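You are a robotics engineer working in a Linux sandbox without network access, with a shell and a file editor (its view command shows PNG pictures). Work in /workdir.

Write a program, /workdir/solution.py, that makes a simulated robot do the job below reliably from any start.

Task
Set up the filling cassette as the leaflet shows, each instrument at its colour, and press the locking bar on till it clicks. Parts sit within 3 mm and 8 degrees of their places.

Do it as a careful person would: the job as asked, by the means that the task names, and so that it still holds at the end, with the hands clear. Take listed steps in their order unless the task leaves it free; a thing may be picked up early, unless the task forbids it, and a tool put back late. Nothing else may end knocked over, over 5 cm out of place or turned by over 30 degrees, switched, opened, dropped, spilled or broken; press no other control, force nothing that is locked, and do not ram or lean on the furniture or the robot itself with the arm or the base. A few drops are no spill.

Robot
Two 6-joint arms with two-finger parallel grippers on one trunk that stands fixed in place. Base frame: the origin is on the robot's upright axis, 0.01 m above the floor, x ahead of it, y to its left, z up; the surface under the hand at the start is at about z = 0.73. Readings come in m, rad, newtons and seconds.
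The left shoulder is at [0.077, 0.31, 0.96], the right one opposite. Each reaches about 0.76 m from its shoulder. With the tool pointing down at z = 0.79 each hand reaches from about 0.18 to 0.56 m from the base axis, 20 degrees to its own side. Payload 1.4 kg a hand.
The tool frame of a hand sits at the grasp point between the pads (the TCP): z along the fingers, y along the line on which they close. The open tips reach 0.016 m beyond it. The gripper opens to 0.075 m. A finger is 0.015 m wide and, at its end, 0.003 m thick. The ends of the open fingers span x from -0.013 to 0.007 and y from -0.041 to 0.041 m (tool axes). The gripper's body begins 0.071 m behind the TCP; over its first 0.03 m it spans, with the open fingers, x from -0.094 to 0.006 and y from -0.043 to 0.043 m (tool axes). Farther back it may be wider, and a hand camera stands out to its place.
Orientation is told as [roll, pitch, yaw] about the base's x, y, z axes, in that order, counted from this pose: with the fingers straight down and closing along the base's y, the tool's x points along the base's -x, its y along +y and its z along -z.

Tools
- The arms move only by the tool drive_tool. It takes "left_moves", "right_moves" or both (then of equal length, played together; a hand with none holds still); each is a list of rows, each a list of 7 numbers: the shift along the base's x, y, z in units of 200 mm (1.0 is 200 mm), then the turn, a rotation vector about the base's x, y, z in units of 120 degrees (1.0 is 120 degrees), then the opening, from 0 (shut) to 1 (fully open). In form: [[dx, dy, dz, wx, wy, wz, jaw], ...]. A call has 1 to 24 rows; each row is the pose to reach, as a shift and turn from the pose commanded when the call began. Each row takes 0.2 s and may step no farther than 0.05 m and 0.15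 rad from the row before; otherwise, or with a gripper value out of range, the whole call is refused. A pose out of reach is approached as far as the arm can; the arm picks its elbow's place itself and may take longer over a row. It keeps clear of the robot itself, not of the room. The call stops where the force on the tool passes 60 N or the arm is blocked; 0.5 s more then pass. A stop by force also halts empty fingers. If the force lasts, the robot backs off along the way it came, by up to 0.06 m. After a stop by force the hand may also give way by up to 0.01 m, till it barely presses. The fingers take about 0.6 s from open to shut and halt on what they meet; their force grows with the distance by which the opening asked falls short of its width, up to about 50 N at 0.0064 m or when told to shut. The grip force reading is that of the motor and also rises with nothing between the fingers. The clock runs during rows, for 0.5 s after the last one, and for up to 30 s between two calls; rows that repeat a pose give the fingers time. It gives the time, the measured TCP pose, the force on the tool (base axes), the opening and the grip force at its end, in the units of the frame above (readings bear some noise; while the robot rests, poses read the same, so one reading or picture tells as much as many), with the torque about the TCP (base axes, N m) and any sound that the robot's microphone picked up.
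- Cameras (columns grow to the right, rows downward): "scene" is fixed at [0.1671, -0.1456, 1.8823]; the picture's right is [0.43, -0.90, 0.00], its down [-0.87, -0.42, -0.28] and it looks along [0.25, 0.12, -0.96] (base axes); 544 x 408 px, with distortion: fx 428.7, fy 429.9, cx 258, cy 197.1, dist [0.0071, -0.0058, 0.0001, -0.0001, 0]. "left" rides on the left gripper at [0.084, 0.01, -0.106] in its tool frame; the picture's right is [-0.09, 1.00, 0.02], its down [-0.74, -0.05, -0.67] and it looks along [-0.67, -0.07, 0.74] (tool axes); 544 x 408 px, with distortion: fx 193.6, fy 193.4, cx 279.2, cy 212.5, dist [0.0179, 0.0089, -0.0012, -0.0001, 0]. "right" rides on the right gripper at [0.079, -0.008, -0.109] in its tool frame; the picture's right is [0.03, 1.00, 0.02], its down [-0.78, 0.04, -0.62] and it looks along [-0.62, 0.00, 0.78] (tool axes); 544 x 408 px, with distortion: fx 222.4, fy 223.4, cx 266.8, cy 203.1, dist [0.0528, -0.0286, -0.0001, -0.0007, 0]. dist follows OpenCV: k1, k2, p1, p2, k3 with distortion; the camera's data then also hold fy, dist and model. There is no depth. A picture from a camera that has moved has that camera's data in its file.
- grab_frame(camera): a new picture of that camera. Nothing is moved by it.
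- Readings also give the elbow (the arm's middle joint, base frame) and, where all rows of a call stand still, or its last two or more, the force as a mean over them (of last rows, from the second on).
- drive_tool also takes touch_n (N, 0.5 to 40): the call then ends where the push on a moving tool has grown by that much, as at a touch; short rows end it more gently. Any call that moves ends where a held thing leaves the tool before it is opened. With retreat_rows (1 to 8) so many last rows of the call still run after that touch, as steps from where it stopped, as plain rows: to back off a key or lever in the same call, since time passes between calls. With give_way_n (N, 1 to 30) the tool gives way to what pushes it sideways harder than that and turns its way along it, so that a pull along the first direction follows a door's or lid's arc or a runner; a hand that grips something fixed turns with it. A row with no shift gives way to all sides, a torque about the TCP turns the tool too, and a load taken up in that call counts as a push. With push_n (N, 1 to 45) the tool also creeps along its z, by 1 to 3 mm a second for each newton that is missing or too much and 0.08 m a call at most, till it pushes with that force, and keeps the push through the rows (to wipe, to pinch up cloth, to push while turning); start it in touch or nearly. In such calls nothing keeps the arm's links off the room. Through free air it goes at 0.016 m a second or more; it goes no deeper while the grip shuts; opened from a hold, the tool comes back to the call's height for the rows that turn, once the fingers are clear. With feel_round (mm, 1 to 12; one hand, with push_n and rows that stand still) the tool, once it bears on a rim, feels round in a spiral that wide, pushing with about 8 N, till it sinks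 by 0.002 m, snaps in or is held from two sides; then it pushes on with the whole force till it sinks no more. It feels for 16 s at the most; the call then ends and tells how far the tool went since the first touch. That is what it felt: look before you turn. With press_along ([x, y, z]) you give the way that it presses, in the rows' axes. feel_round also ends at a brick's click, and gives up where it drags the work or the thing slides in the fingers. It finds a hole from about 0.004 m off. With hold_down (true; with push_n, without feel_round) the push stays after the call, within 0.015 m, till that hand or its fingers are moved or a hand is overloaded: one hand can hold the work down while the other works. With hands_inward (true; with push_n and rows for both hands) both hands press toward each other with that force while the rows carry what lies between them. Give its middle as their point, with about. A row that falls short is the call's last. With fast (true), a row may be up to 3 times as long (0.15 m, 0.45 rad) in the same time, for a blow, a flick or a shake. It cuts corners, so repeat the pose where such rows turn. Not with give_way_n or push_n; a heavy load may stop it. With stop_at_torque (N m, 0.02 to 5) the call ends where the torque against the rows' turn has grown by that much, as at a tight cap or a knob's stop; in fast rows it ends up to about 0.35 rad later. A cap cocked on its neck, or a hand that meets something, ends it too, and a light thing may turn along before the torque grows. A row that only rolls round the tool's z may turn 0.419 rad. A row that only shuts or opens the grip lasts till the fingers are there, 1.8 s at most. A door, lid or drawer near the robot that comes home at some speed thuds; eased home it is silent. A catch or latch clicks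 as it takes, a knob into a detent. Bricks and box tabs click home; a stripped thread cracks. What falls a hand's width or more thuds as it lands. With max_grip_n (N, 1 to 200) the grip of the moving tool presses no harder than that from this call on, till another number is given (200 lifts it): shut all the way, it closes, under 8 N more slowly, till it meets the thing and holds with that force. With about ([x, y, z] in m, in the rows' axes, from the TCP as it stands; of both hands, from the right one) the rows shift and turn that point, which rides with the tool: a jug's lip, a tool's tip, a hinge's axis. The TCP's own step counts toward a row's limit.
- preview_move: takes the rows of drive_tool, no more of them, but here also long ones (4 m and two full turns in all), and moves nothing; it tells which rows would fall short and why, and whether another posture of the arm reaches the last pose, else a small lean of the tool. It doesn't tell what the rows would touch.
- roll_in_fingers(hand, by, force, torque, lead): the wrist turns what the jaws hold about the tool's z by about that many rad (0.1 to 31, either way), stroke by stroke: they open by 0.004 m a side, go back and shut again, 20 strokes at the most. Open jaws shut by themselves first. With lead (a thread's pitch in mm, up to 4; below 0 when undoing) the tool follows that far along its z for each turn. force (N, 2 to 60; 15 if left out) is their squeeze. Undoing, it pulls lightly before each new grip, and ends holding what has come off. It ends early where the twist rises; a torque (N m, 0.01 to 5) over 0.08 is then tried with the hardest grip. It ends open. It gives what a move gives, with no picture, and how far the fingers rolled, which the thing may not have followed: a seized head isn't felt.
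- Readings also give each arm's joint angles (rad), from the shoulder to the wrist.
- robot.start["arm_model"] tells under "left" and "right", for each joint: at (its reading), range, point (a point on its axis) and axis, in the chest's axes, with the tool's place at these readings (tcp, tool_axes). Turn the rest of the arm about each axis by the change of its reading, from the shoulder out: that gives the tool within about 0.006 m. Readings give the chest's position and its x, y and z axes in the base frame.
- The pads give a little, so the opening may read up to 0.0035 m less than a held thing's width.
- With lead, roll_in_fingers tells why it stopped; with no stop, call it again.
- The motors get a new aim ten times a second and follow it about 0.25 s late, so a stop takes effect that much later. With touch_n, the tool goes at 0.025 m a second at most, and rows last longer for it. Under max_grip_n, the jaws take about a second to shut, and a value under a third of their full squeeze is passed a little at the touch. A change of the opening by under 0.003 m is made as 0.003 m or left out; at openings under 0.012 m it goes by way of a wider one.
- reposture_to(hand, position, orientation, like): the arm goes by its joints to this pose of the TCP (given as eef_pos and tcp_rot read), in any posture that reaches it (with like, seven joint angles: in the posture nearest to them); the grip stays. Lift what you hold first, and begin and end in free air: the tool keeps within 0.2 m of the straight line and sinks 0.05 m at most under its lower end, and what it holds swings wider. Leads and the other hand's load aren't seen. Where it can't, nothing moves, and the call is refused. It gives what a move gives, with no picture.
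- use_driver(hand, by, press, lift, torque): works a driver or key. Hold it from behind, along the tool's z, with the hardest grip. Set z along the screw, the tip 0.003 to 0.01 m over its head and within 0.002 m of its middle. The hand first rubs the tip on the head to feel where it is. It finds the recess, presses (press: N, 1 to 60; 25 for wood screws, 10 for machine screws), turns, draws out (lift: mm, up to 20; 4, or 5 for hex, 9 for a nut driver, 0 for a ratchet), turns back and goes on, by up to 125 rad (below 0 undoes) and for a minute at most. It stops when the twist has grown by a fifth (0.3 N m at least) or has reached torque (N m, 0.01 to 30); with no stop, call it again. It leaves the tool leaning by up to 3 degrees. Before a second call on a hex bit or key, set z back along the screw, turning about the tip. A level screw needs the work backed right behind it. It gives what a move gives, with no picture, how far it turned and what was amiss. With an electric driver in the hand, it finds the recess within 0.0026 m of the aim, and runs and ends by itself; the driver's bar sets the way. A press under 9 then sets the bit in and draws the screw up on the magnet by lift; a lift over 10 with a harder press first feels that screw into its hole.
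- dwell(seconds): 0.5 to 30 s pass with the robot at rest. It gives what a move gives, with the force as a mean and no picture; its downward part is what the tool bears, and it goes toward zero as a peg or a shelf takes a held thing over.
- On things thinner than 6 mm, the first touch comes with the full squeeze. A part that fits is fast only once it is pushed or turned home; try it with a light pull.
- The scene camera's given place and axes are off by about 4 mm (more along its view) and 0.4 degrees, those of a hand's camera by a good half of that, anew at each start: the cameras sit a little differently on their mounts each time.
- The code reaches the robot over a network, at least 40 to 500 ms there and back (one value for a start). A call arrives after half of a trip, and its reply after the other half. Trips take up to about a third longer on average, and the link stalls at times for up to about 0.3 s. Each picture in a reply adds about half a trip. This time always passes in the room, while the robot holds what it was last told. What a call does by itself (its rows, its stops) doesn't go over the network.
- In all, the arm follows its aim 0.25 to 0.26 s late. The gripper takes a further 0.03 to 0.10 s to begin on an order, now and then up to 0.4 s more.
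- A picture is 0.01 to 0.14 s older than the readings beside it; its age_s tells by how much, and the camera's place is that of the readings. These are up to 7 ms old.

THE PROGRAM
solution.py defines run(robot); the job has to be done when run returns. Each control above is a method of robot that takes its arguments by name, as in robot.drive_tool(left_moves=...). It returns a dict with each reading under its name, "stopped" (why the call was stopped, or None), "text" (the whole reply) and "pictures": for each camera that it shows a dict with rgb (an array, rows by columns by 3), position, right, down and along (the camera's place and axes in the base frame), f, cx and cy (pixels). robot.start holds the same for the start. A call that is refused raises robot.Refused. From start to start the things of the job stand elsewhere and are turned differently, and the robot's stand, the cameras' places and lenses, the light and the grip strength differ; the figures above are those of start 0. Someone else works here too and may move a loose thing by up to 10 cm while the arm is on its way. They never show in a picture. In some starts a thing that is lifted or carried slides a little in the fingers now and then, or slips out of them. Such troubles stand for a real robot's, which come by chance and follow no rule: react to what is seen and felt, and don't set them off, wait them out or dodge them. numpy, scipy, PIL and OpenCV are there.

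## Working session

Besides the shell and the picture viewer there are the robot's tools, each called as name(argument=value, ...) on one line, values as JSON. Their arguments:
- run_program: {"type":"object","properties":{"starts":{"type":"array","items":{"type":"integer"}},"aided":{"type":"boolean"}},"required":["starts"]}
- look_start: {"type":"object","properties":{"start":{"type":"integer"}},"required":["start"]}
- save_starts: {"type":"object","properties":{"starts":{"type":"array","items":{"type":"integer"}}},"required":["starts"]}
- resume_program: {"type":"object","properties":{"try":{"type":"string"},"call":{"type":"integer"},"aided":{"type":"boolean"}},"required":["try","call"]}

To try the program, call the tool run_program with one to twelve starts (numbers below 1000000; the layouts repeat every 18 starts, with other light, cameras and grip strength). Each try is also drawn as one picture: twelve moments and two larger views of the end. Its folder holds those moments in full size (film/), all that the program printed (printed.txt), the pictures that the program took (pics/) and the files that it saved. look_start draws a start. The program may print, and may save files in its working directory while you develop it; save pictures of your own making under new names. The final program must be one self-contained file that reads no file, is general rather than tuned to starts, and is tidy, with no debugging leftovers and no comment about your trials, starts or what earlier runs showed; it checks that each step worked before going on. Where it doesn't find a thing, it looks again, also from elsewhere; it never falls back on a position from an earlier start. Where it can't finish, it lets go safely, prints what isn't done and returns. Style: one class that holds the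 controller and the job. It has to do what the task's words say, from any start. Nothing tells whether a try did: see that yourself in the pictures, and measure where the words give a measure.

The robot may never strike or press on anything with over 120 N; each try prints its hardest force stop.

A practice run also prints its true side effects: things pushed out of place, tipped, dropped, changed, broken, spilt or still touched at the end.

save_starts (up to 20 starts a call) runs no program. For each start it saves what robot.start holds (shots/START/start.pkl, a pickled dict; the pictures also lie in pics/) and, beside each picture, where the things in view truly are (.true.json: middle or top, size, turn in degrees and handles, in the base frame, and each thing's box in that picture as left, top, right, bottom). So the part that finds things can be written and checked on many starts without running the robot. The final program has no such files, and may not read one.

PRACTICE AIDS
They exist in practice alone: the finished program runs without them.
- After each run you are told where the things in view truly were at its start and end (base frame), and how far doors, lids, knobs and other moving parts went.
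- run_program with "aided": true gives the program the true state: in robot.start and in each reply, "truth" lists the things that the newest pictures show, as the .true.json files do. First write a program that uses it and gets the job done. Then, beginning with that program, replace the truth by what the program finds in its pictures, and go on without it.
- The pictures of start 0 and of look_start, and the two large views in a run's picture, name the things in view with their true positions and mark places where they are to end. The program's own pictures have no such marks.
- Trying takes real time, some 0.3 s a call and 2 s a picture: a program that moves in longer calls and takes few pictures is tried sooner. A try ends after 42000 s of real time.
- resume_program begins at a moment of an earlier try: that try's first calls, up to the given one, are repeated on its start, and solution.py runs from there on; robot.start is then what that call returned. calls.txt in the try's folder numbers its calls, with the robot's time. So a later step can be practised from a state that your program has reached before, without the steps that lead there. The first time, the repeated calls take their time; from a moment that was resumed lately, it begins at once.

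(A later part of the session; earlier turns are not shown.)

```bash
cd /workdir && ls && cat build.sh && wc -l src/*.py solution.py && cmp solution.py solution_v7.py && echo same
```

```text
__pycache__
a1.pkl
a1.py
a2.py
a3.py
b1.pkl
b1.py
b10.py
b11.py
b12.npy
b12.py
b13.py
b14.py
b2.py
b3.py
b3_0.pkl
b3_1.pkl
b3_10.pkl
b3_11.pkl
b3_12.pkl
b3_13.pkl
b3_2.pkl
b3_3.pkl
b3_4.pkl
b3_5.pkl
b3_6.pkl
b3_7.pkl
b3_8.pkl
b3_9.pkl
b4.py
b5.py
b6.py
b7.py
b8.py
b9.npy
b9.py
bias.npy
bias.py
blocked.py
brief.py
build.sh
c1.py
c2.pkl
c2.py
cal1.pkl
cal16.pkl
cal7.pkl
cam.py
cas0.py
cr.py
dev
drops.py
e1.py
e10.py
e11.py
e12.py
e13.py
e14.py
e15.py
e16.py
e17.py
e18.py
e19.py
e2.py
e20.py
e21.py
e22.pkl
e22.py
e23.py
e23.txt
e24.py
e25.py
e26.py
e27.py
e28.py
e29.pkl
e29.py
e3.py
e30.py
e4.npy
e4.py
e5.py
e6.py
e7.py
e8.npy
e8.py
e9.py
ed.py
ends.py
fin.py
g1.pkl
g1.py
g2.py
g3.py
h1.pkl
h1.py
h2.out
h2.pkl
h2.py
h3.pkl
h3.py
h4.py
h5.py
h6.py
hcases.pkl
hcases_lying.pkl
hd.py
hp.py
hp2.py
hq.py
hr.py
hr2.py
hs.py
ht.py
ht_old.txt
job.py
k1.py
k2.py
kin.py
m1.py
m2.py
m3.py
m4.pkl
m4.py
m5.py
m6.py
moved.py
p1.py
p2.py
p3.py
p4.py
p5.py
p6.py
p7.py
p8.py
pics
railseq.py
rec.py
runs
seg.sh
shots
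show.py
side.py
slip.py
solution.py
solution_v7.py
src
src_v2
src_v3
src_v4
src_v5
src_v6
src_v7
start0
t1.py
t2.py
t3.py
t4.py
tab.py
tab.txt
tomo.py
v
w1.py
w10.py
w11.pkl
w11.py
w12.py
w13.py
w14.py
w2.py
w3.py
w4.py
w5.py
w6.py
w7.py
w8.py
w9.py
xp.py
z.py
#!/bin/bash
cd /workdir
cat src/*.py dev/base.py > job.py
if [ -n "$1" ]; then cat job.py $(for t in "$@"; do echo dev/$t.py; done) > solution.py; else cat src/*.py | grep -v '#dev$' > solution.py; fi
python3 -m py_compile solution.py
   165 src/1a_geo.py
   183 src/1b_shapes.py
   211 src/2a_vis.py
   351 src/2b_parts.py
    76 src/2c_plan.py
   239 src/3a_job.py
   373 src/3b_job.py
   359 src/3c_job.py
  1906 solution.py
  3863 total
same
```

```bash
cd /workdir && cat src/3b_job.py
```

```text
    # ------------------------------------------------------------ keeping track of things

    def seat(self, part):
        return self.cassette @ pose(part.place * self.unit) @ turn("z", part.yaw)

    def solids(self, part, T=None):
        return [apply(part.pose if T is None else T, solid * self.unit) for solid in part.kind.solids]

    def foot(self, part, T):
        return apply(T, part.kind.shape.corners * self.unit)[:, 2].min()

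    def others(self, part=None):
        return [other for other in self.parts if other is not part and other.pose is not None]

    def screens(self, part):
        """Everything that may hide some of this part."""
        return self.others(part) + [Record(pose=self.cassette, kind=PATTERN.kind)]

    def over_cassette(self, T):
        return (abs((inv(self.cassette) @ T)[:2, 3]) < OUTLINE * self.unit).all()

    def offset(self, part, T, goal):
        """The largest distance, sideways and in height, of the part's ends from where they should be."""
        points = part.kind.ends * self.unit
        error = min((apply(T @ option, points) - apply(goal, points) for option in part.turns[:2]), key=norm)
        return norm(error[:, :2], axis=1).max(), abs(error[:, 2]).max()

    def move_cassette(self, found):
        """Takes a new pose for the cassette and for all that lies in it."""
        held = [arm.held for arm in self.arms.values()]
        for part in self.others():
            if self.over_cassette(part.pose) and not any(part is other for other in held):
                part.pose = found @ inv(self.cassette) @ part.pose
        self.cassette = found

    def sight_cassette(self, view):
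        """Measures the cassette's pose anew, as this hand in this posture sees it."""
        level = self.levelled(self.cassette, self.table + FLOOR_HEIGHT * self.unit)
        for guess, shift in ((self.cassette, 0.0025), (level, 0.002), (level, 0.005)):
            found = track_cassette(view, guess, shift, self.unit, self.others())
            log('    cassette', None if found is None else difference(found, self.cassette) * 1e3)  #dev
            if found is not None:
                return self.move_cassette(found)
        self.astray = True
        raise RuntimeError("the cassette is not where it was")

    def regain_cassette(self):
        """Finds the cassette after it has been moved."""
        hand = HANDS[int(self.cassette[1, 3] + self.chance.normal(0, 0.05) > 0)]
        self.park(HANDS[hand == HANDS[0]])
        self.arms[hand].jaw = 1.0
        self.move_cassette(self.levelled(self.find_cassette(hand)[1], self.table + FLOOR_HEIGHT * self.unit))
        self.astray = False

    def at_rest(self, part, T, limit=0.03):
        """The pose with a tilt under the limit taken out; an instrument's roll is taken as none."""
        if part.kind is HANDLE:
            slope = np.arcsin(T[2, 0]) if abs(T[2, 0]) > limit else 0.0
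            return pose(T[:3, 3], rot(UP * np.arctan2(T[1, 0], T[0, 0])) @ rot(-ACROSS * slope))
        index = abs(T[2, :3]).argmax()
        lean = np.cross(T[:3, index] * np.sign(T[2, index]), UP)
        middle = pose(part.kind.shape.points.mean(0) * self.unit)
        return nudged(T @ middle, np.r_[0, 0, 0, lean]) @ inv(middle) if norm(lean) < limit else T

    def grounded(self, view, part, T):
        """The pose, drawn toward the camera till the part does not reach into the cassette's floor or the table."""
        floor = self.cassette if self.over_cassette(T) else pose(UP * (self.table - 0.5 * MM))
        sight = view.camera[:3, 3] - T[:3, 3]
        return pose(sight / sight[2] * max(-self.foot(part, inv(floor) @ T), 0)) @ T

    def fit(self, view, part, guess, frame, spread):
        """A fit of a lying part, with what its outline leaves open settled by other signs; or None."""
        fit = fit_part(view, part, guess, frame, spread, self.unit, self.screens(part))
        if fit and part.kind is STAND:
            fit.pose = by_the_burs(view, fit.pose, self.unit)
        if fit and len(part.turns) > 2:
            fit.pose = right_way_round(view, part, fit.pose, self.unit)
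        if fit and part.kind.long:
            shift = by_the_ends(view, part, fit.pose, self.unit) @ inv(fit.pose)
            if norm(shift[:3, 3]) > 4 * MM:
                other = fit_part(view, part, shift @ fit.pose, shift @ frame, spread, self.unit, self.screens(part))
                fit = max(fit, other, key=merit)
        log_fit(view, part, guess, fit)  #dev
        return fit

    def refit(self, view, part, guess, shift, depth, tilt=0.005, ease=0.0):
        """A convincing fit of a lying part within about this shift, depth and tilt of a guess; or None."""
        guess = self.at_rest(part, guess)
        corners = part.kind.shape.corners * self.unit
        yaw = 1e-4 if len(part.turns) > 2 and abs(guess[2, 2]) > 0.9 else min(shift / corners.max(), 0.15)
        frame = guess if part.kind is HANDLE else pose(apply(guess, corners.mean(0)))
        spread = np.diag([shift, shift, 0, 1e-4 if part.kind is HANDLE else tilt, tilt, yaw])
        eye = apply(inv(frame), view.camera[:3, 3])
        spread[2, :3] = depth * eye / norm(eye)
        fit = self.fit(view, part, guess, frame, spread)
        return fit if convincing(part, fit, ease) and not self.sees_through(view, part, fit.pose) else None

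    def sees_through(self, view, part, T):
        """Whether the cassette's slots and rims, which may pass for the holder, show where it would hide them."""
        if part.kind is not HOLDER:
            return False
        if "floor" not in view.maps:
            spread = np.diag([0.002] * 3 + [0.005] * 3)
            view.maps["floor"] = fit_part(view, PATTERN, self.cassette, view.tool, spread, self.unit, self.others(part))
        if view.maps["floor"] is None:
            return False
        edges, eye = view.maps["floor"].edges, apply(inv(T), view.camera[:3, 3]) / self.unit
        behind = hidden(part.kind.shape, eye, apply(inv(T), edges.points) / self.unit) * edges.weights
        return behind @ agreement(*match_edges(view, edges)) > 0.34 * (behind.sum() + 6)

    def locate(self, view, part, just_seen=False):
        """Measures the pose of a lying part from close by. Unless it was just seen, it may also lie in another way."""
        shift, ease = (0.0015, 0.13) if just_seen else (0.004, 0.03)
        before, level = part.pose, self.at_rest(part, part.pose, 0.5)
        depth = 0.0015 + 1.5 * shift
        fits = [self.refit(view, part, level, shift, depth, ease=ease)]
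        if not fits[0] or fits[0].edge < 0.6 or not np.allclose(level, self.at_rest(part, before)):
            fits += [self.refit(view, part, level, 2 * shift, depth),
                     self.refit(view, part, before, shift, depth, 30 * shift, ease)]
            if not just_seen and any(fits) and part.kind is not HANDLE:
                fits.append(self.detect(view, part, before[:2, 3], True, 0.04))
        best = fits[np.argmax([merit(fit) - 0.05 * rank for rank, fit in enumerate(fits)])]
        if best is None:
            part.last, part.pose = before if part.last is None else part.last, None
            raise RuntimeError(f"the {part.name} is not where it was")
        if len(part.turns) > 2 and best.pose[:2, 2] @ before[:2, 2] < -0.4:
            best.pose = right_way_round(view, part, end_for_end(part, best.pose, self.unit), self.unit)
        part.last = part.pose = self.grounded(view, part, best.pose)

    def judge(self, view, part, leeway):
        """Looks whether a part is in its seat; it counts as seated within the leeway of its place."""
        seat = self.seat(part)
        spreads = [np.diag([0.002, 0.0015, rise, 15 * rise, 15 * rise, 0.015]) for rise in (0.00005, 0.003)]
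        fit, loose = (self.fit(view, part, seat, seat, spread) for spread in spreads)
        inside = convincing(part, fit) and (abs((inv(seat) @ fit.pose)[:3, 3]) < [0.007, 0.003, 0.003]).all()
        if inside and loose and loose.edge > fit.edge + 0.06:
            inside = self.offset(part, loose.pose, seat)[1] < 0.0035
        part.seated = inside and norm((inv(seat) @ fit.pose)[:2, 3] * [1, part.kind is not HANDLE]) < leeway
        log('  JUDGE', view.n, part.name, part.seated, fit and untwist(inv(seat) @ fit.pose)[:3] * 1e3, fit and '%.2f' % fit.edge)  #dev
        if inside:
            part.pose = fit.pose
        return inside

    def detect(self, view, part, around, thorough, radius=0.4):
        """The best fit of a part within a radius of a place, or None; if thorough, also a toppled or doubtful one."""
        best, lead = None, -np.inf
        heights = self.table + np.array([16, 3, 30][:2 + thorough] if part.kind is HANDLE else [5]) * self.unit
        starts = [T for rest in part.kind.rests[:None if thorough or part.kind.long else 1] for height in heights
                  for T in part_candidates(view, part, rest, np.r_[around, height], self.unit)]
        for T in starts:
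            away = norm(T[:2, 3] - around)
            for tilt in (0.005, 0.15)[:1 + thorough] if away < radius else ():
                fit = self.refit(view, part, T, 0.004 if part.kind.long else 0.0055, 0.004 + 0.03 * tilt, tilt)
                if fit and fit.share > 0.5 and self.possible(part, fit.pose):
                    score = credit(view, part, fit, self.unit) - 0.7 * tilt
                    score -= 0.1 * sum(norm((fit.pose - mirage)[:2, 3]) < 0.025 for mirage in part.mirages)
                    if score > -0.2 * thorough and score - away > lead:
                        best, lead = fit, score - away
        return best if best and (thorough or best.share > 0.7) else None

    def possible(self, part, T):
        """Whether a part could lie at this pose: about on the table, within reach, and not where another part is."""
        middle = apply(T, part.kind.shape.corners.mean(0) * self.unit)
        for other in self.others(part):
            corners, own = other.kind.shape.corners, apply(inv(other.pose), middle) / self.unit
            margin = 10 if other.colour == part.colour or not (part.kind.long or other.kind.long) else 2
            if (abs(own - np.clip(own, corners.min(0), corners.max(0)))).sum() < margin:
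                return False
        reach = min(norm((middle - shoulder(hand))[:2]) for hand in HANDS)
        return reach < 0.72 and -0.008 < self.foot(part, T) - self.table < 0.04

    def adopt(self, view, part, fit):
        """Takes a fit as the part's pose. The mirror counts as found only when it shows at which end its head is."""
        part.pose = fit and self.grounded(view, part, self.at_rest(part, fit.pose))
        if fit and len(part.turns) == 1:
            lead = mirror_lead(view, part.pose, self.unit)
            lead += 0 if part.last is None else 0.06 * part.pose[:3, 0] @ part.last[:3, 0]
            log('    mirror', lead)  #dev
            part.pose = None if abs(lead) < 0.04 else part.pose @ turn("z", 0 if lead > 0 else 180)
        if part.pose is not None: log('  found', view.n, part.name, part.pose[:3, 3] * 1e3, part.pose[2, :3])  #dev

    def look_at(self, aim, away, heading=0):
        """A picture of a place on the table by the hand that gets there best; None if neither does."""
        poses, costs = [], []
        for yaw in range(-90, 91, 15):
            for pitch in range(-20, 31, 10):
                T = pose(aim) @ turn("z", yaw) @ turn("y", -pitch) @ DOWN
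                poses.append(T @ pose(np.array([0.33, 0, -0.94]) * away - [0.08, 0, -0.11]))
                too_low = poses[-1][2, 3] < self.table + 0.08
                costs.append(abs(pitch + 5) / 20 + abs(yaw - heading) / 60 + 100 * too_low)
        costs = np.array([costs + reach_cost(hand, np.array(poses)) for hand in HANDS])
        costs += [[norm(self.tool(hand)[:2, 3] - aim[:2])] for hand in HANDS]
        if costs.min() > 100:
            return None
        side, index = np.unravel_index(costs.argmin(), costs.shape)
        self.bring_in(HANDS[side], poses[index])
        return self.look(HANDS[side])

    def confirm(self, first, part, least):
        """Looks at a find from another side too, and keeps the pose with most credit in both, if that is enough."""
        found, heading = part.pose, np.degrees(np.arctan2(-first.tool[0, 1], first.tool[1, 1]))
        second = self.look_at(found[:3, 3], 0.19, heading - np.copysign(55, heading))
        if second:
            rival = self.detect(second, part, found[:2, 3], True, 0.04)
            pairs = []
            for T in (found, rival.pose) if rival else (found,):
                for tilt in (0.005, 0.1):
                    fit = self.refit(first, part, T, 0.003, 0.006, tilt, 0.03)
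                    pairs.append((fit, self.refit(second, part, fit.pose if fit else T, 0.003, 0.006, tilt, 0.03)))
            credits = [credit(first, part, a, self.unit) + credit(second, part, b, self.unit)
                       - (10 * distance(a.pose, b.pose, 0.01) if a and b else 0.05) for a, b in pairs]
            log('  confirm', second.n, np.round(credits, 2).tolist())  #dev
            a, b = pairs[np.argmax(credits)] if max(credits) > least else (None, None)
            self.adopt(second if b else first, part, b or a)
        part.mirages += [] if part.colour in HUES else [found]

    def search(self, part):
        """Looks where the part was last, or beside its fellows, and from there on over the table."""
        fellows = [other for other in self.parts if (other.kind is HANDLE) == (part.kind is HANDLE)]
        places = [np.array([x, y]) for x in (0.3, 0.42, 0.54) for y in np.arange(-0.54, 0.5, 0.17)]
        lost, visited = part.last is not None, []
        for count in range(16):
            near = [other.pose[:2, 3] for other in fellows if other.pose is not None and not other.seated]
            likely = self.cassette[:2, 3] + ([0, 0.3] if part.kind is HANDLE else [0.02, -0.32])
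            likely = part.last[:2, 3] if lost else np.mean(near, 0) if near else likely
            fresh = [p for p in [likely + [x, 0] for x in (0, 0.07, -0.075)] + places
                     if all(norm((p - seen) * [1, 0.6]) > 0.05 for seen in visited)]
            place = min(fresh or places, key=lambda p: norm(p - likely))
            visited.append(place)
            away = 0.27 if part.kind is HANDLE and (count or not lost) else 0.22
            view = self.look_at(np.r_[place, self.table + 0.02], away, self.chance.normal(0, 30) * (count > 1))
            log(' search', part.name, place * 1e3)  #dev
            thorough = lost or count > 2
            if view and lost:
                self.survey(view, part, place)
            for other in sorted(fellows if view else (), key=lambda fellow: fellow.colour not in HUES):
                if other.pose is None:
                    self.adopt(view, other, self.detect(view, other, place, other is part and thorough))
            if part.pose is not None and thorough:
                self.confirm(view, part, -0.2 - 0.01 * count)
            if part.pose is not None:
                return
        part.mirages = []
        raise RuntimeError(f"the {part.name} was not found")

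    def survey(self, view, part, place):
        """Measures anew the loose parts that lie around a part's place."""
        for other in self.others(part):
            if not other.seated and norm(other.pose[:2, 3] - place) < 0.08:
                fit = self.refit(view, other, other.pose, 0.003, 0.005, ease=0.03)
                if fit and fit.share > 0.5:
                    other.pose = self.at_rest(other, fit.pose)
                doubtful = not fit or other.kind is STAND and fit.edge < 0.55
                if doubtful and outline(view, other.kind.shape, other.pose, self.unit, ()).share > 0.7:
                    rival = self.detect(view, other, other.pose[:2, 3], other.colour in HUES, 0.12)
                    if merit(rival) > merit(fit) + 0.1:
                        self.adopt(view, other, rival)

    # ------------------------------------------------------------ planning

    def obstacles(self, part):
        solids = [apply(self.cassette, solid * self.unit) for solid in CASSETTE]
        return solids + [solid for other in self.others(part) for solid in self.solids(other)]

    def room(self, part, T):
        """What stands around a part at this pose, with a tight and with an ample margin."""
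        foot, middle = self.foot(part, T), T[:3, 3]
        solids = [box((-1, 2), (-1, 1), (min(foot, self.table + 0.007),))] + self.obstacles(part)
        if part.kind is HANDLE and foot > self.table + 0.009 and not self.over_cassette(T):
            solids += [apply(self.at_rest(part, T), rib * self.unit) for rib in RACK_RIBS]
        return Record(middle=middle, reliefs=[relief(middle, solids, MM), relief(middle, solids, 4.5 * MM)])

    def best_move(self, part, start, goals, boldness=0.0):
        """The best hand, grip and end pose for carrying a part from a start to one place; or None."""
        tools, widths, costs = grips(part.kind, start, self.unit)
        costs = costs + boldness * self.chance.random(len(costs))
        ends = goals[:, None] @ tools
        total = np.array([costs + reach_cost(hand, start @ tools) + reach_cost(hand, ends) for hand in HANDS])
        total += lean_cost(start @ tools) + lean_cost(ends)
        usable = np.isfinite(total).any((0, 1))
        if not usable.any():
            return None
        room = self.room(part, start)
        for play, cost in ((PLAY, 0), (PLAY / 2, 3)):
            crowded = cost + crowding(room, start @ tools[usable], widths[usable] + 2 * play)
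            if np.isfinite(crowded).any():
                break
        total[..., usable] += crowded
        h, t, g = np.unravel_index(np.argsort(total, None)[:1500], total.shape)
        total = total[h, t, g] + crowding(self.room(part, goals[0]), ends[t, g], widths[g] + 2 * PLAY)
        i = total.argmin()
        move = Record(hand=HANDS[h[i]], grip=tools[g[i]], width=widths[g[i]], opening=widths[g[i]] + 2 * play,
                      goal=goals[t[i]], cost=total[i])
        return move if np.isfinite(move.cost) else None

    def stopovers(self, part):
        """Free places where a part can be set down in order to take it anew."""
        size = part.kind.shape.corners.max()
        spots = [T for kind, T in self.vacated if (kind is HANDLE) == (part.kind is HANDLE)
                 and kind.shape.corners.max() > 0.7 * size]
        if not part.kind.long:
            spots += [T @ pose(ALONG * x) for kind, T in self.vacated if kind is RAIL for x in (-0.06, 0.06)]
        if part.kind is RAIL and abs(part.pose[2, 2]) < 0.7:
            spots += [self.cassette @ pose(np.array([x, 0, 19]) * self.unit) @ turn("z", 90) for x in (-76, -24, 54)]
        if part.kind is RAIL and part.pose[2, 2] < 0.7:
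            spots += [self.cassette @ pose(np.array([-24, y, 0]) * self.unit) for y in (-19, 19)]
        if part.kind is HANDLE:
            spots += [self.seat(other) for other in self.parts if other.kind is HANDLE]
            spots += [self.cassette @ pose(np.array([-24, 0, 5]) * self.unit)]
        elif not self.over_cassette(part.pose):
            spots += [self.upright(part, part.pose)]
        points = (part.kind.shape.points[::7] * [1, 0.8, 0] + [0, 0, 3]) * self.unit
        solids = self.obstacles(part)
        return [T for T in spots if intrusion(relief(T[:3, 3], solids, 0.2 * MM), T[:3, 3], apply(T, points)) < 0]

    def upright(self, part, T):
        """The pose in which a part would stand where it lies."""
        return self.levelled(T, self.foot(part, T))

    def tipped_up(self, part, lying, spot):
        """Poses over a spot from which a part that lay so, let go, falls a quarter turn nearer to upright."""
        R, poses = lying[:3, :3], []
        axis = np.cross(R[:, 2], UP) if R[2, 2] > -0.7 else R[:, 0]
        angle = np.arccos(R[2, 2]) if R[2, 2] > -0.7 else np.pi / 2
        standing = rot(axis / norm(axis) * angle) @ R
        heading = np.arctan2(spot[1, 0], spot[0, 0]) - np.arctan2(standing[1, 0], standing[0, 0])
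        falls_easily = part.kind is BAR or part.kind is RAIL and R[2, 2] < -0.7
        for yaw in heading + np.radians((0, 180) if part.kind.long else range(0, 360, 30)):
            for tilt in np.radians([25, 35, 42] if falls_easily else [23, 28, 31] if part.kind.long else [12, 24]):
                T = pose(spot[:3, 3], rot(UP * yaw) @ rot(axis / norm(axis) * (angle - tilt)) @ R)
                poses.append(raised(T, spot[2, 3] - self.foot(part, T)))
        return np.array(poses)

    def laid_ready(self, part, spot):
        """Poses on a spot in which a toppled part lies as now: if long, along it, else with its top to the robot."""
        lying = resting(part.kind, pose(R=self.at_rest(part, part.pose, 0.5)[:3, :3]), self.unit)
        axis, wanted = (lying[:, 0], spot[:, 0]) if part.kind.long else (lying[:, 2], -ALONG)
        angle = np.degrees(np.arctan2(wanted[1], wanted[0]) - np.arctan2(axis[1], axis[0]))
        yaws = (0, 180) if part.kind.long else range(-80, 81, 32)
        return np.array([pose(spot[:3, 3]) @ turn("z", angle + yaw) @ lying for yaw in yaws])

    def relaying(self, part, spots, boldness):
        """The move that lays a toppled part where it can best be tipped up; or None."""
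        moves = []
        for spot in spots:
            for goal in self.laid_ready(part, spot):
                move = self.best_move(part, part.pose, goal[None], boldness)
                if move and distance(goal, part.pose, 0.05) > 0.015:
                    then = self.best_move(part, goal, self.tipped_up(part, goal, spot))
                    move.cost += then.cost if then else 20
                    moves.append(move)
        return min(moves, key=lambda option: option.cost, default=None)

    def plan(self, part, boldness):
        """The next move that brings the part to its seat, or nearer to it; or None."""
        seats = self.seat(part) @ np.array(part.turns)
        toppled = part.kind is not HANDLE and part.pose[2, 2] < 0.7
        best = final = self.best_move(part, part.pose, seats, boldness)
        spots = self.stopovers(part) if best is None or best.cost > 4.5 else []
        for spot in spots:
            goals = self.tipped_up(part, part.pose, spot) if toppled else spot @ np.array(part.kind.turns)
            first = self.best_move(part, part.pose, goals, boldness)
            second = first and self.best_move(part, spot if toppled else first.goal, seats)
            if second and (best is None or first.cost + second.cost + 2 < best.cost):
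                best = first
                best.cost += second.cost + 2
        if toppled and best is None:
            best = self.relaying(part, spots, boldness)
        if best:
            best.final, best.guided = best is final, self.over_cassette(best.goal)
            best.relative = inv(self.cassette) @ best.goal
        return best
```

```bash
cd /workdir && cat src/3c_job.py
```

```text
    # ------------------------------------------------------------ taking

    def near_seat(self, part):
        return max(self.offset(part, part.pose, self.seat(part))) < 0.008

    def approach(self, part, boldness):
        """Brings a hand over the part and measures it there; gives the move."""
        for _ in range(3):
            move = self.plan(part, boldness)
            if move is None:
                self.make_room(part)
                raise RuntimeError(f"no grip brings the {part.name} to its place")
            log('PLAN', self.robot.n, part.name, move.hand, angles(part.pose @ move.grip), '>', angles(move.goal @ move.grip), 'cost %.1f' % move.cost, apply(move.grip, PAD) * 1e3, '' if move.final else move.goal[:3, 3] * 1e3)  #dev
            planned = part.pose @ move.grip
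            self.bring_in(move.hand, raised(planned, 0.055))
            view = self.look(move.hand)
            if self.over_cassette(part.pose):
                self.sight_cassette(view)
            move.inside = self.near_seat(part) and self.judge(view, part, 0)
            if not move.inside:
                self.locate(view, part)
            self.survey(view, part, part.pose[:2, 3])
            grasp = part.pose @ move.grip
            crowded = crowding(self.room(part, part.pose), grasp[None], np.array([move.opening]))
            if distance(grasp, planned, 0.05) < 0.01 and np.isfinite(crowded):
                return move
        raise RuntimeError(f"the {part.name} could not be measured")

    def gaps(self, part, T, half):
        """The ways from a part's points to a level rectangle with these half sides."""
        points = apply(inv(T) @ part.pose, part.kind.shape.points * self.unit)[:, :2]
        return (np.clip(points, -half * self.unit, half * self.unit) - points) @ T[:3, :2].T

    def make_room(self, part):
        """Draws the cassette or the drying tray a little away from a part that lies against it."""
        empty = [T for kind, T in self.vacated if kind is HANDLE and T[2, 3] > self.table + 0.013]
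        racked = [other for other in self.others(part) if other.kind is HANDLE and not self.over_cassette(other.pose)]
        options = [(WALL, self.gaps(part, self.cassette, OUTLINE))]
        options += [(RIB, self.gaps(part, T, RACK_OUTLINE)) for T in empty + [other.pose for other in racked]]
        fixture, gaps = min(options, key=lambda pair: norm(pair[1].mean(0)) + self.dragged.count(pair[0].name) // 2)
        if self.over_cassette(part.pose) or norm(gaps, axis=1).min() > 0.02 or norm(gaps.mean(0)) < MM:
            return
        if fixture is WALL:
            walls = [self.cassette @ pose(ACROSS * y * self.unit) for y in (-93, 93)]
            change = self.drag(WALL, walls, gaps.mean(0))
            return self.move_cassette(change @ self.cassette)
        change = self.drag(RIB, empty, gaps.mean(0))
        self.vacated = [(kind, change @ T if kind is HANDLE else T) for kind, T in self.vacated]
        for other in racked:
            other.pose = change @ other.pose

    def drag(self, fixture, places, way):
        """Grips a wall or a rib at the best of these places, and draws it a little this way; gives the shift."""
        change = pose(way * [1, 1, 0] / norm(way[:2]) * 0.014)
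        moves = [move for T in places if (move := self.best_move(fixture, T, (change @ T)[None]))]
        if not moves or self.dragged.count(fixture.name) > 1:
            return np.eye(4)
        move = min(moves, key=lambda option: option.cost)
        hand, grip = move.hand, inv(change @ self.cassette) @ move.goal @ move.grip
        log('ROOM', self.robot.n, fixture.name, hand, angles(self.cassette @ grip), change[:3, 3] * 1e3)  #dev
        self.bring_in(hand, raised(self.cassette @ grip, 0.035))
        if fixture is WALL:
            self.sight_cassette(self.look(hand))
        self.set_jaw(hand, move.opening)
        if not self.close_on(hand, self.cassette @ grip, 0.016):
            return np.eye(4)
        self.dragged.append(fixture.name)
        start = self.tool(hand)
        for _ in range(9):
            if norm((self.tool(hand) - start)[:2, 3]) < 0.013:
                self.shift(hand, 0.35 * untwist(change))
        self.steer(hand, self.tool(hand), 0)
        log('  dragged', difference(self.tool(hand), start) * 1e3, self.gap(hand), self.reply[hand + '_contact_force']); self.look(hand)  #dev
        return pose((self.tool(hand) - start)[:3, 3] * [1, 1, 0])

    def close_on(self, hand, grasp, above):
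        """Lowers the open fingers from this height to a grasp, and shuts them; tells whether they got there."""
        self.settle(hand, raised(grasp, above), 0.001)
        self.sink(hand, raised(grasp, 0.0005))
        self.settle(hand, grasp, 0.0009)
        log('   at grasp', difference(self.tool(hand), grasp) * 1e3)  #dev
        arrived = self.tool(hand)[2, 3] < grasp[2, 3] + 0.003
        if arrived:
            self.set_jaw(hand, 0, max_grip_n=GRIP_FORCE)
        return arrived

    def pick(self, part, move):
        hand, planned = move.hand, part.pose @ move.grip
        self.set_jaw(hand, move.opening)
        tip = apply(planned, gripper_points(move.width))[:, 2].min()
        above = np.vstack(self.solids(part))[:, 2].max() - tip + 0.005
        self.move(hand, raised(planned, above + 0.002), step=0.015)
        if move.inside:
            self.sight_cassette(self.look(hand))
        else:
            self.locate(self.look(hand), part, just_seen=True)
        grasp = part.pose @ move.grip
        if distance(grasp, planned, 0.04) > 0.0075:
            raise RuntimeError(f"the {part.name} has moved")
        if not self.close_on(hand, grasp, above):
            self.let_go(hand)
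            self.make_room(part)
            raise RuntimeError("the fingers met something on their way down")
        log('   gap %.1f' % ((self.gap(hand) - move.width) * 1e3), self.reply[hand + '_grip_force'])  #dev
        if abs(self.gap(hand) - move.width + MM) > 3.5 * MM:
            raise RuntimeError(f"the {part.name} is not in the fingers")
        view = self.look(hand)
        if move.inside:
            self.sight_cassette(view)
        part.last, part.mirages = part.pose, []
        self.take_hold(view, part, move.grip)
        if not self.over_cassette(part.last) and not any(norm(T - part.last) < 0.02 for _, T in self.vacated):
            self.vacated.append((part.kind, self.at_rest(part, part.last) if part.kind is HANDLE
                                 else self.upright(part, part.last)))

    def fit_held(self, view, slide, pivot):
        """A fit of the held part, which may have slid and turned in the fingers by about this much; or None."""
        arm = self.arms[view.name]
        part, guess = arm.held, view.tool @ arm.anchor
        spread = np.diag([slide, 0.3 * min(slide, 0.002), slide, 0.01, pivot, 0.01])
        fit = fit_part(view, part, guess, view.tool @ pose(PAD), spread, self.unit, self.screens(part))
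        log_fit(view, part, guess, fit)  #dev
        return fit if convincing(part, fit) else None

    def take_hold(self, view, part, grip):
        """Notes how a part sits in the fingers. A rail shrinks in the grip, so its distance stays as it was."""
        arm = self.arms[view.name]
        hold = inv(view.tool) @ part.pose
        hold = pose(-ACROSS * apply(hold @ grip, PAD)[1]) @ hold
        arm.held, arm.anchor, arm.lifted = part, hold, False
        for slide in (0.003 if part.kind is RAIL else 0.002, 0.001):
            fit = self.fit_held(view, slide, 0.05 if part.kind is RAIL else 0.017)
            arm.anchor = inv(view.tool) @ fit.pose if fit else arm.anchor
        sight = (PAD - arm.mount[:3, 3]) / norm(PAD - arm.mount[:3, 3])
        farther = sight @ (apply(hold @ grip, PAD) - apply(arm.anchor @ grip, PAD))
        arm.bias = pose(sight * (farther if part.kind is RAIL else part.kind.looms * MM))
        arm.hold = arm.bias @ arm.anchor

    def sight_held(self, view):
        """Measures how the part sits in the fingers. The farther it seems to have slid, the better that must fit."""
        arm = self.arms[view.name]
        best = self.fit_held(view, 0.0008, 0.017)
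        for slide in (0.003, 0.009):
            fit = self.fit_held(view, slide, 25 * slide)
            if fit and (not best or fit.edge > best.edge + 0.05):
                slid = max(self.offset(arm.held, fit.pose, view.tool @ arm.anchor))
                if merit(fit) - 15 * min(slid, 0.015) > max(merit(best) + 0.07, 0.6):
                    best, arm.anchor = fit, inv(view.tool) @ fit.pose
                    log('   SLID', view.n)  #dev
        arm.hold = arm.bias @ (inv(view.tool) @ best.pose if best else arm.anchor)
        arm.held.pose = view.tool @ arm.hold

    # ------------------------------------------------------------ setting down

    def carry(self, hand, goal, height):
        """Takes the held part to this height over a goal, just clear of everything; higher if it may tip."""
        arm = self.arms[hand]
        part, here, there = arm.held, self.tool(hand), goal @ inv(arm.hold)
        lever = norm((apply(part.pose, part.kind.shape.corners.mean(0) * self.unit) - apply(here, PAD))[:2])
        top = max(solid[:, 2].max() for solid in self.obstacles(part)) + np.clip(1.8 * lever, 0.012, 0.04)
        load = np.vstack(self.solids(part, arm.hold) + gripper_hulls(self.gap(hand)))
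        up, down = (max(top - apply(T, load)[:, 2].min(), 0.014, least) for T, least in ((here, 0), (there, height)))
        arm.lifted = True
        self.move(hand, raised(here, 0.012), step=0.006)
        self.move(hand, raised(here, up), raised(there, down), raised(there, height), step=0.025)

    def measure(self, move):
        """Sees the held part and the cassette in one picture, and from that the pose that the part is to end in."""
        part = self.arms[move.hand].held
        if self.gap(move.hand) < 0.5 * move.width:
            raise RuntimeError(f"the {part.name} has slipped out")
        view = self.look(move.hand)
        self.sight_held(view)
        if move.guided:
            self.sight_cassette(view)
            move.goal = self.cassette @ move.relative
        if len(part.turns) > 2 and move.goal[2, 2] > 0.999:
            spin = inv(move.goal) @ part.pose
            move.goal = move.goal @ pose(R=rot(UP * np.arctan2(spin[1, 0], spin[0, 0])))
        log('   error', view.n, untwist(inv(move.goal) @ part.pose) * 1e3)  #dev

    def align(self, move, aside, tolerance):
        """Steers the held part till it hangs at this offset from its goal."""
        arm = self.arms[move.hand]
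        for count in range(4):
            sideways, vertical = self.offset(arm.held, arm.held.pose, pose(aside) @ move.goal)
            if sideways < tolerance * (1 + 0.2 * count) and vertical < 0.0028:
                return
            target = pose(aside) @ move.goal @ inv(arm.hold)
            if joints(move.hand, target)[1] < 0:
                raise RuntimeError(f"the {arm.held.name} has turned too far in the fingers")
            self.settle(move.hand, target, 0.75 * tolerance)
            self.measure(move)

    def lower(self, part, move):
        """Carries the part to its goal and lowers it; where it meets an edge, lifts it and tries a little aside."""
        hand, arm, entry = move.hand, self.arms[move.hand], part.kind.entry * self.unit
        self.carry(hand, move.goal, entry + 0.016)
        for aside in np.outer([0, 0, 1.5, -1.5, 3, -3], self.tool(hand)[:3, 0] * [MM, MM, 0]):
            self.measure(move)
            self.align(move, UP * (entry + 0.004) + aside, part.kind.aim * MM if move.guided else 2 * MM)
            self.sink(hand, pose(aside) @ move.goal @ inv(arm.hold))
            self.measure(move)
            sideways, vertical = self.offset(part, part.pose, move.goal)
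            log('   down %.1f %.1f' % (sideways * 1e3, vertical * 1e3), self.reply[hand + '_contact_force'])  #dev
            if vertical < entry - 0.0028 or self.clicked or not move.final:
                arm.lifted = False
                return
            self.shift(hand, np.r_[0, 0, entry + 0.006, 0, 0, 0])
        raise RuntimeError(f"the {part.name} does not go in")

    def put(self, part, move):
        """Sets the held part down where the move ends. One that is in its seat already need not be lifted."""
        if not (move.final and move.inside and (part.kind is HANDLE or part.kind is BAR)):
            self.lower(part, move)
        if part.kind is BAR and move.final:
            self.press(move.hand)
        elif part.kind is HANDLE and move.final:
            self.centre(move)
        self.let_go(move.hand)

    def centre(self, move):
        """Moves an instrument along its notches, just off their bottom, till it lies midway."""
        arm = self.arms[move.hand]
        for count in range(4):
            seat = self.seat(arm.held)
            along, across, high = (inv(seat) @ arm.held.pose)[:3, 3]
            if abs(along) < 0.0007 + 0.0001 * count and high < 0.003:
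                return
            self.steer(move.hand, pose(seat[:3, :3] @ [-along, -across / 2, 0.0015 - high]) @ self.tool(move.hand), 0.8)
            self.measure(move)

    def press(self, hand):
        """Pushes down, harder each time, till the click is heard; then takes the push off."""
        arm = self.arms[hand]
        self.set_jaw(hand, 0, max_grip_n=200)
        for force in (8, 18, 30, 45):
            if not self.clicked:
                self.drive(hand, [arm.command] * 8, push_n=force, press_along=[0, 0, -1])
                log('   pressed', force, self.reply[hand + '_contact_force'], difference(self.read(hand), arm.command) * 1e3)  #dev
        for depth in () if self.clicked else (0.004, 0.004, -0.008):
            self.shift(hand, np.r_[0, 0, -depth, 0, 0, 0])
            log('   pressed', 50, self.reply[hand + '_contact_force'], difference(self.read(hand), arm.command) * 1e3)  #dev
        self.drive(hand, [arm.command] * 12, push_n=2, press_along=[0, 0, -1])
        arm.doubt = 1.0
        log('   after', self.reply[hand + '_contact_force'], difference(self.read(hand), arm.command) * 1e3); self.look(hand)  #dev

    def let_go(self, hand):
        """Opens the fingers a little and lifts the hand clear."""
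        arm = self.arms[hand]
        arm.held = None
        if arm.jaw == 0:
            self.set_jaw(hand, self.gap(hand) + 2 * PLAY + MM)
        if self.tool(hand)[2, 3] < self.table + 0.07:
            self.shift(hand, np.r_[0, 0, 0.015, 0, 0, 0])
            self.move(hand, raised(self.tool(hand), 0.04))
            log('   clear', difference(self.read(hand), arm.command) * 1e3)  #dev

    def back_out(self, hand):
        """After a setback: a part that is still carried goes back where it came from, and the hand lets go."""
        arm = self.arms[hand]
        with suppress(RuntimeError):
            if arm.held and arm.lifted and self.gap(hand) > 0.004:
                self.carry(hand, arm.held.last, 0.008)
                self.shift(hand, np.r_[0, 0, -0.008, 0, 0, 0], touch_n=8)
        for _ in range(2):
            with suppress(RuntimeError):
                return self.let_go(hand)

    # ------------------------------------------------------------ the steps

    def inspect(self, place):
        """A picture from above of a place in the cassette, with the cassette measured in it."""
        aim = apply(self.cassette, np.array([place[0], place[1], 15]) * self.unit)
        view = self.look_at(aim, 0.19) or self.look_at(aim, 0.26)
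        if view is None:
            raise RuntimeError("the cassette is out of reach")
        self.sight_cassette(view)
        return view

    def attempt(self, part, boldness, leeway):
        """One move of a part toward its seat, and a look at how it sits."""
        if self.astray:
            self.regain_cassette()
        if part.pose is None:
            self.search(part)
        move = self.approach(part, boldness)
        self.clicked = False
        self.pick(part, move)
        self.put(part, move)
        part.last = part.pose
        if move.final:
            view = self.inspect(part.place)
            if not self.judge(view, part, leeway):
                self.locate(view, part)

    def install(self, part):
        """Brings a part to its seat, in as many moves as it takes."""
        count, setbacks = 0, []
        while not part.seated:
            if count > 11 or len(setbacks) > 6:
                raise RuntimeError(setbacks[-1] if setbacks else f"the {part.name} does not come to sit in its place")
            try:
                self.attempt(part, 0.4 * len(setbacks), min(part.kind.leeway + 0.1 * count, 2.7) * MM)
            except RuntimeError as error:
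                log('SETBACK', self.robot.n, error)  #dev
                setbacks.append(str(error))
                for hand in HANDS:
                    self.back_out(hand)
                if part.pose is not None:
                    part.last, part.pose = part.pose, None
            if part.kind is BAR:
                part.seated = self.clicked
            count += 1

    def review(self):
        """Looks over the whole cassette: is each part still in its seat?"""
        spots = np.array([-76, 28, 110])
        for x in spots:
            if self.astray:
                self.regain_cassette()
            view = self.inspect([x, 0])
            for part in self.parts:
                if part.seated and x == spots[abs(spots - part.place[0]).argmin()]:
                    self.judge(view, part, 2.6 * MM)

    def assemble(self):
        """The leaflet's steps. The bar goes on only when all else is seen in its seat."""
        contents = self.parts[:-1]
        self.calibrate()
        for part in self.parts:
            with suppress(RuntimeError):
                if part.pose is None:
                    self.search(part)
        for _ in range(3):
            for part in contents:
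                self.install(part)
            with suppress(RuntimeError):
                self.review()
                if all(part.seated for part in contents):
                    break
        for part in self.parts:
            self.install(part)

    def run(self):
        try:
            self.assemble()
            print("The cassette is set up, and the locking bar has clicked.")
        except (RuntimeError, self.robot.Refused) as error:
            print(f"Stopped: {error}. Not done: {', '.join(part.name for part in self.parts if not part.seated)}.")
        for hand in HANDS:
            with suppress(RuntimeError, self.robot.Refused):
                self.back_out(hand)
                self.park(hand)


def run(robot):
    CassetteJob(robot).run()
```

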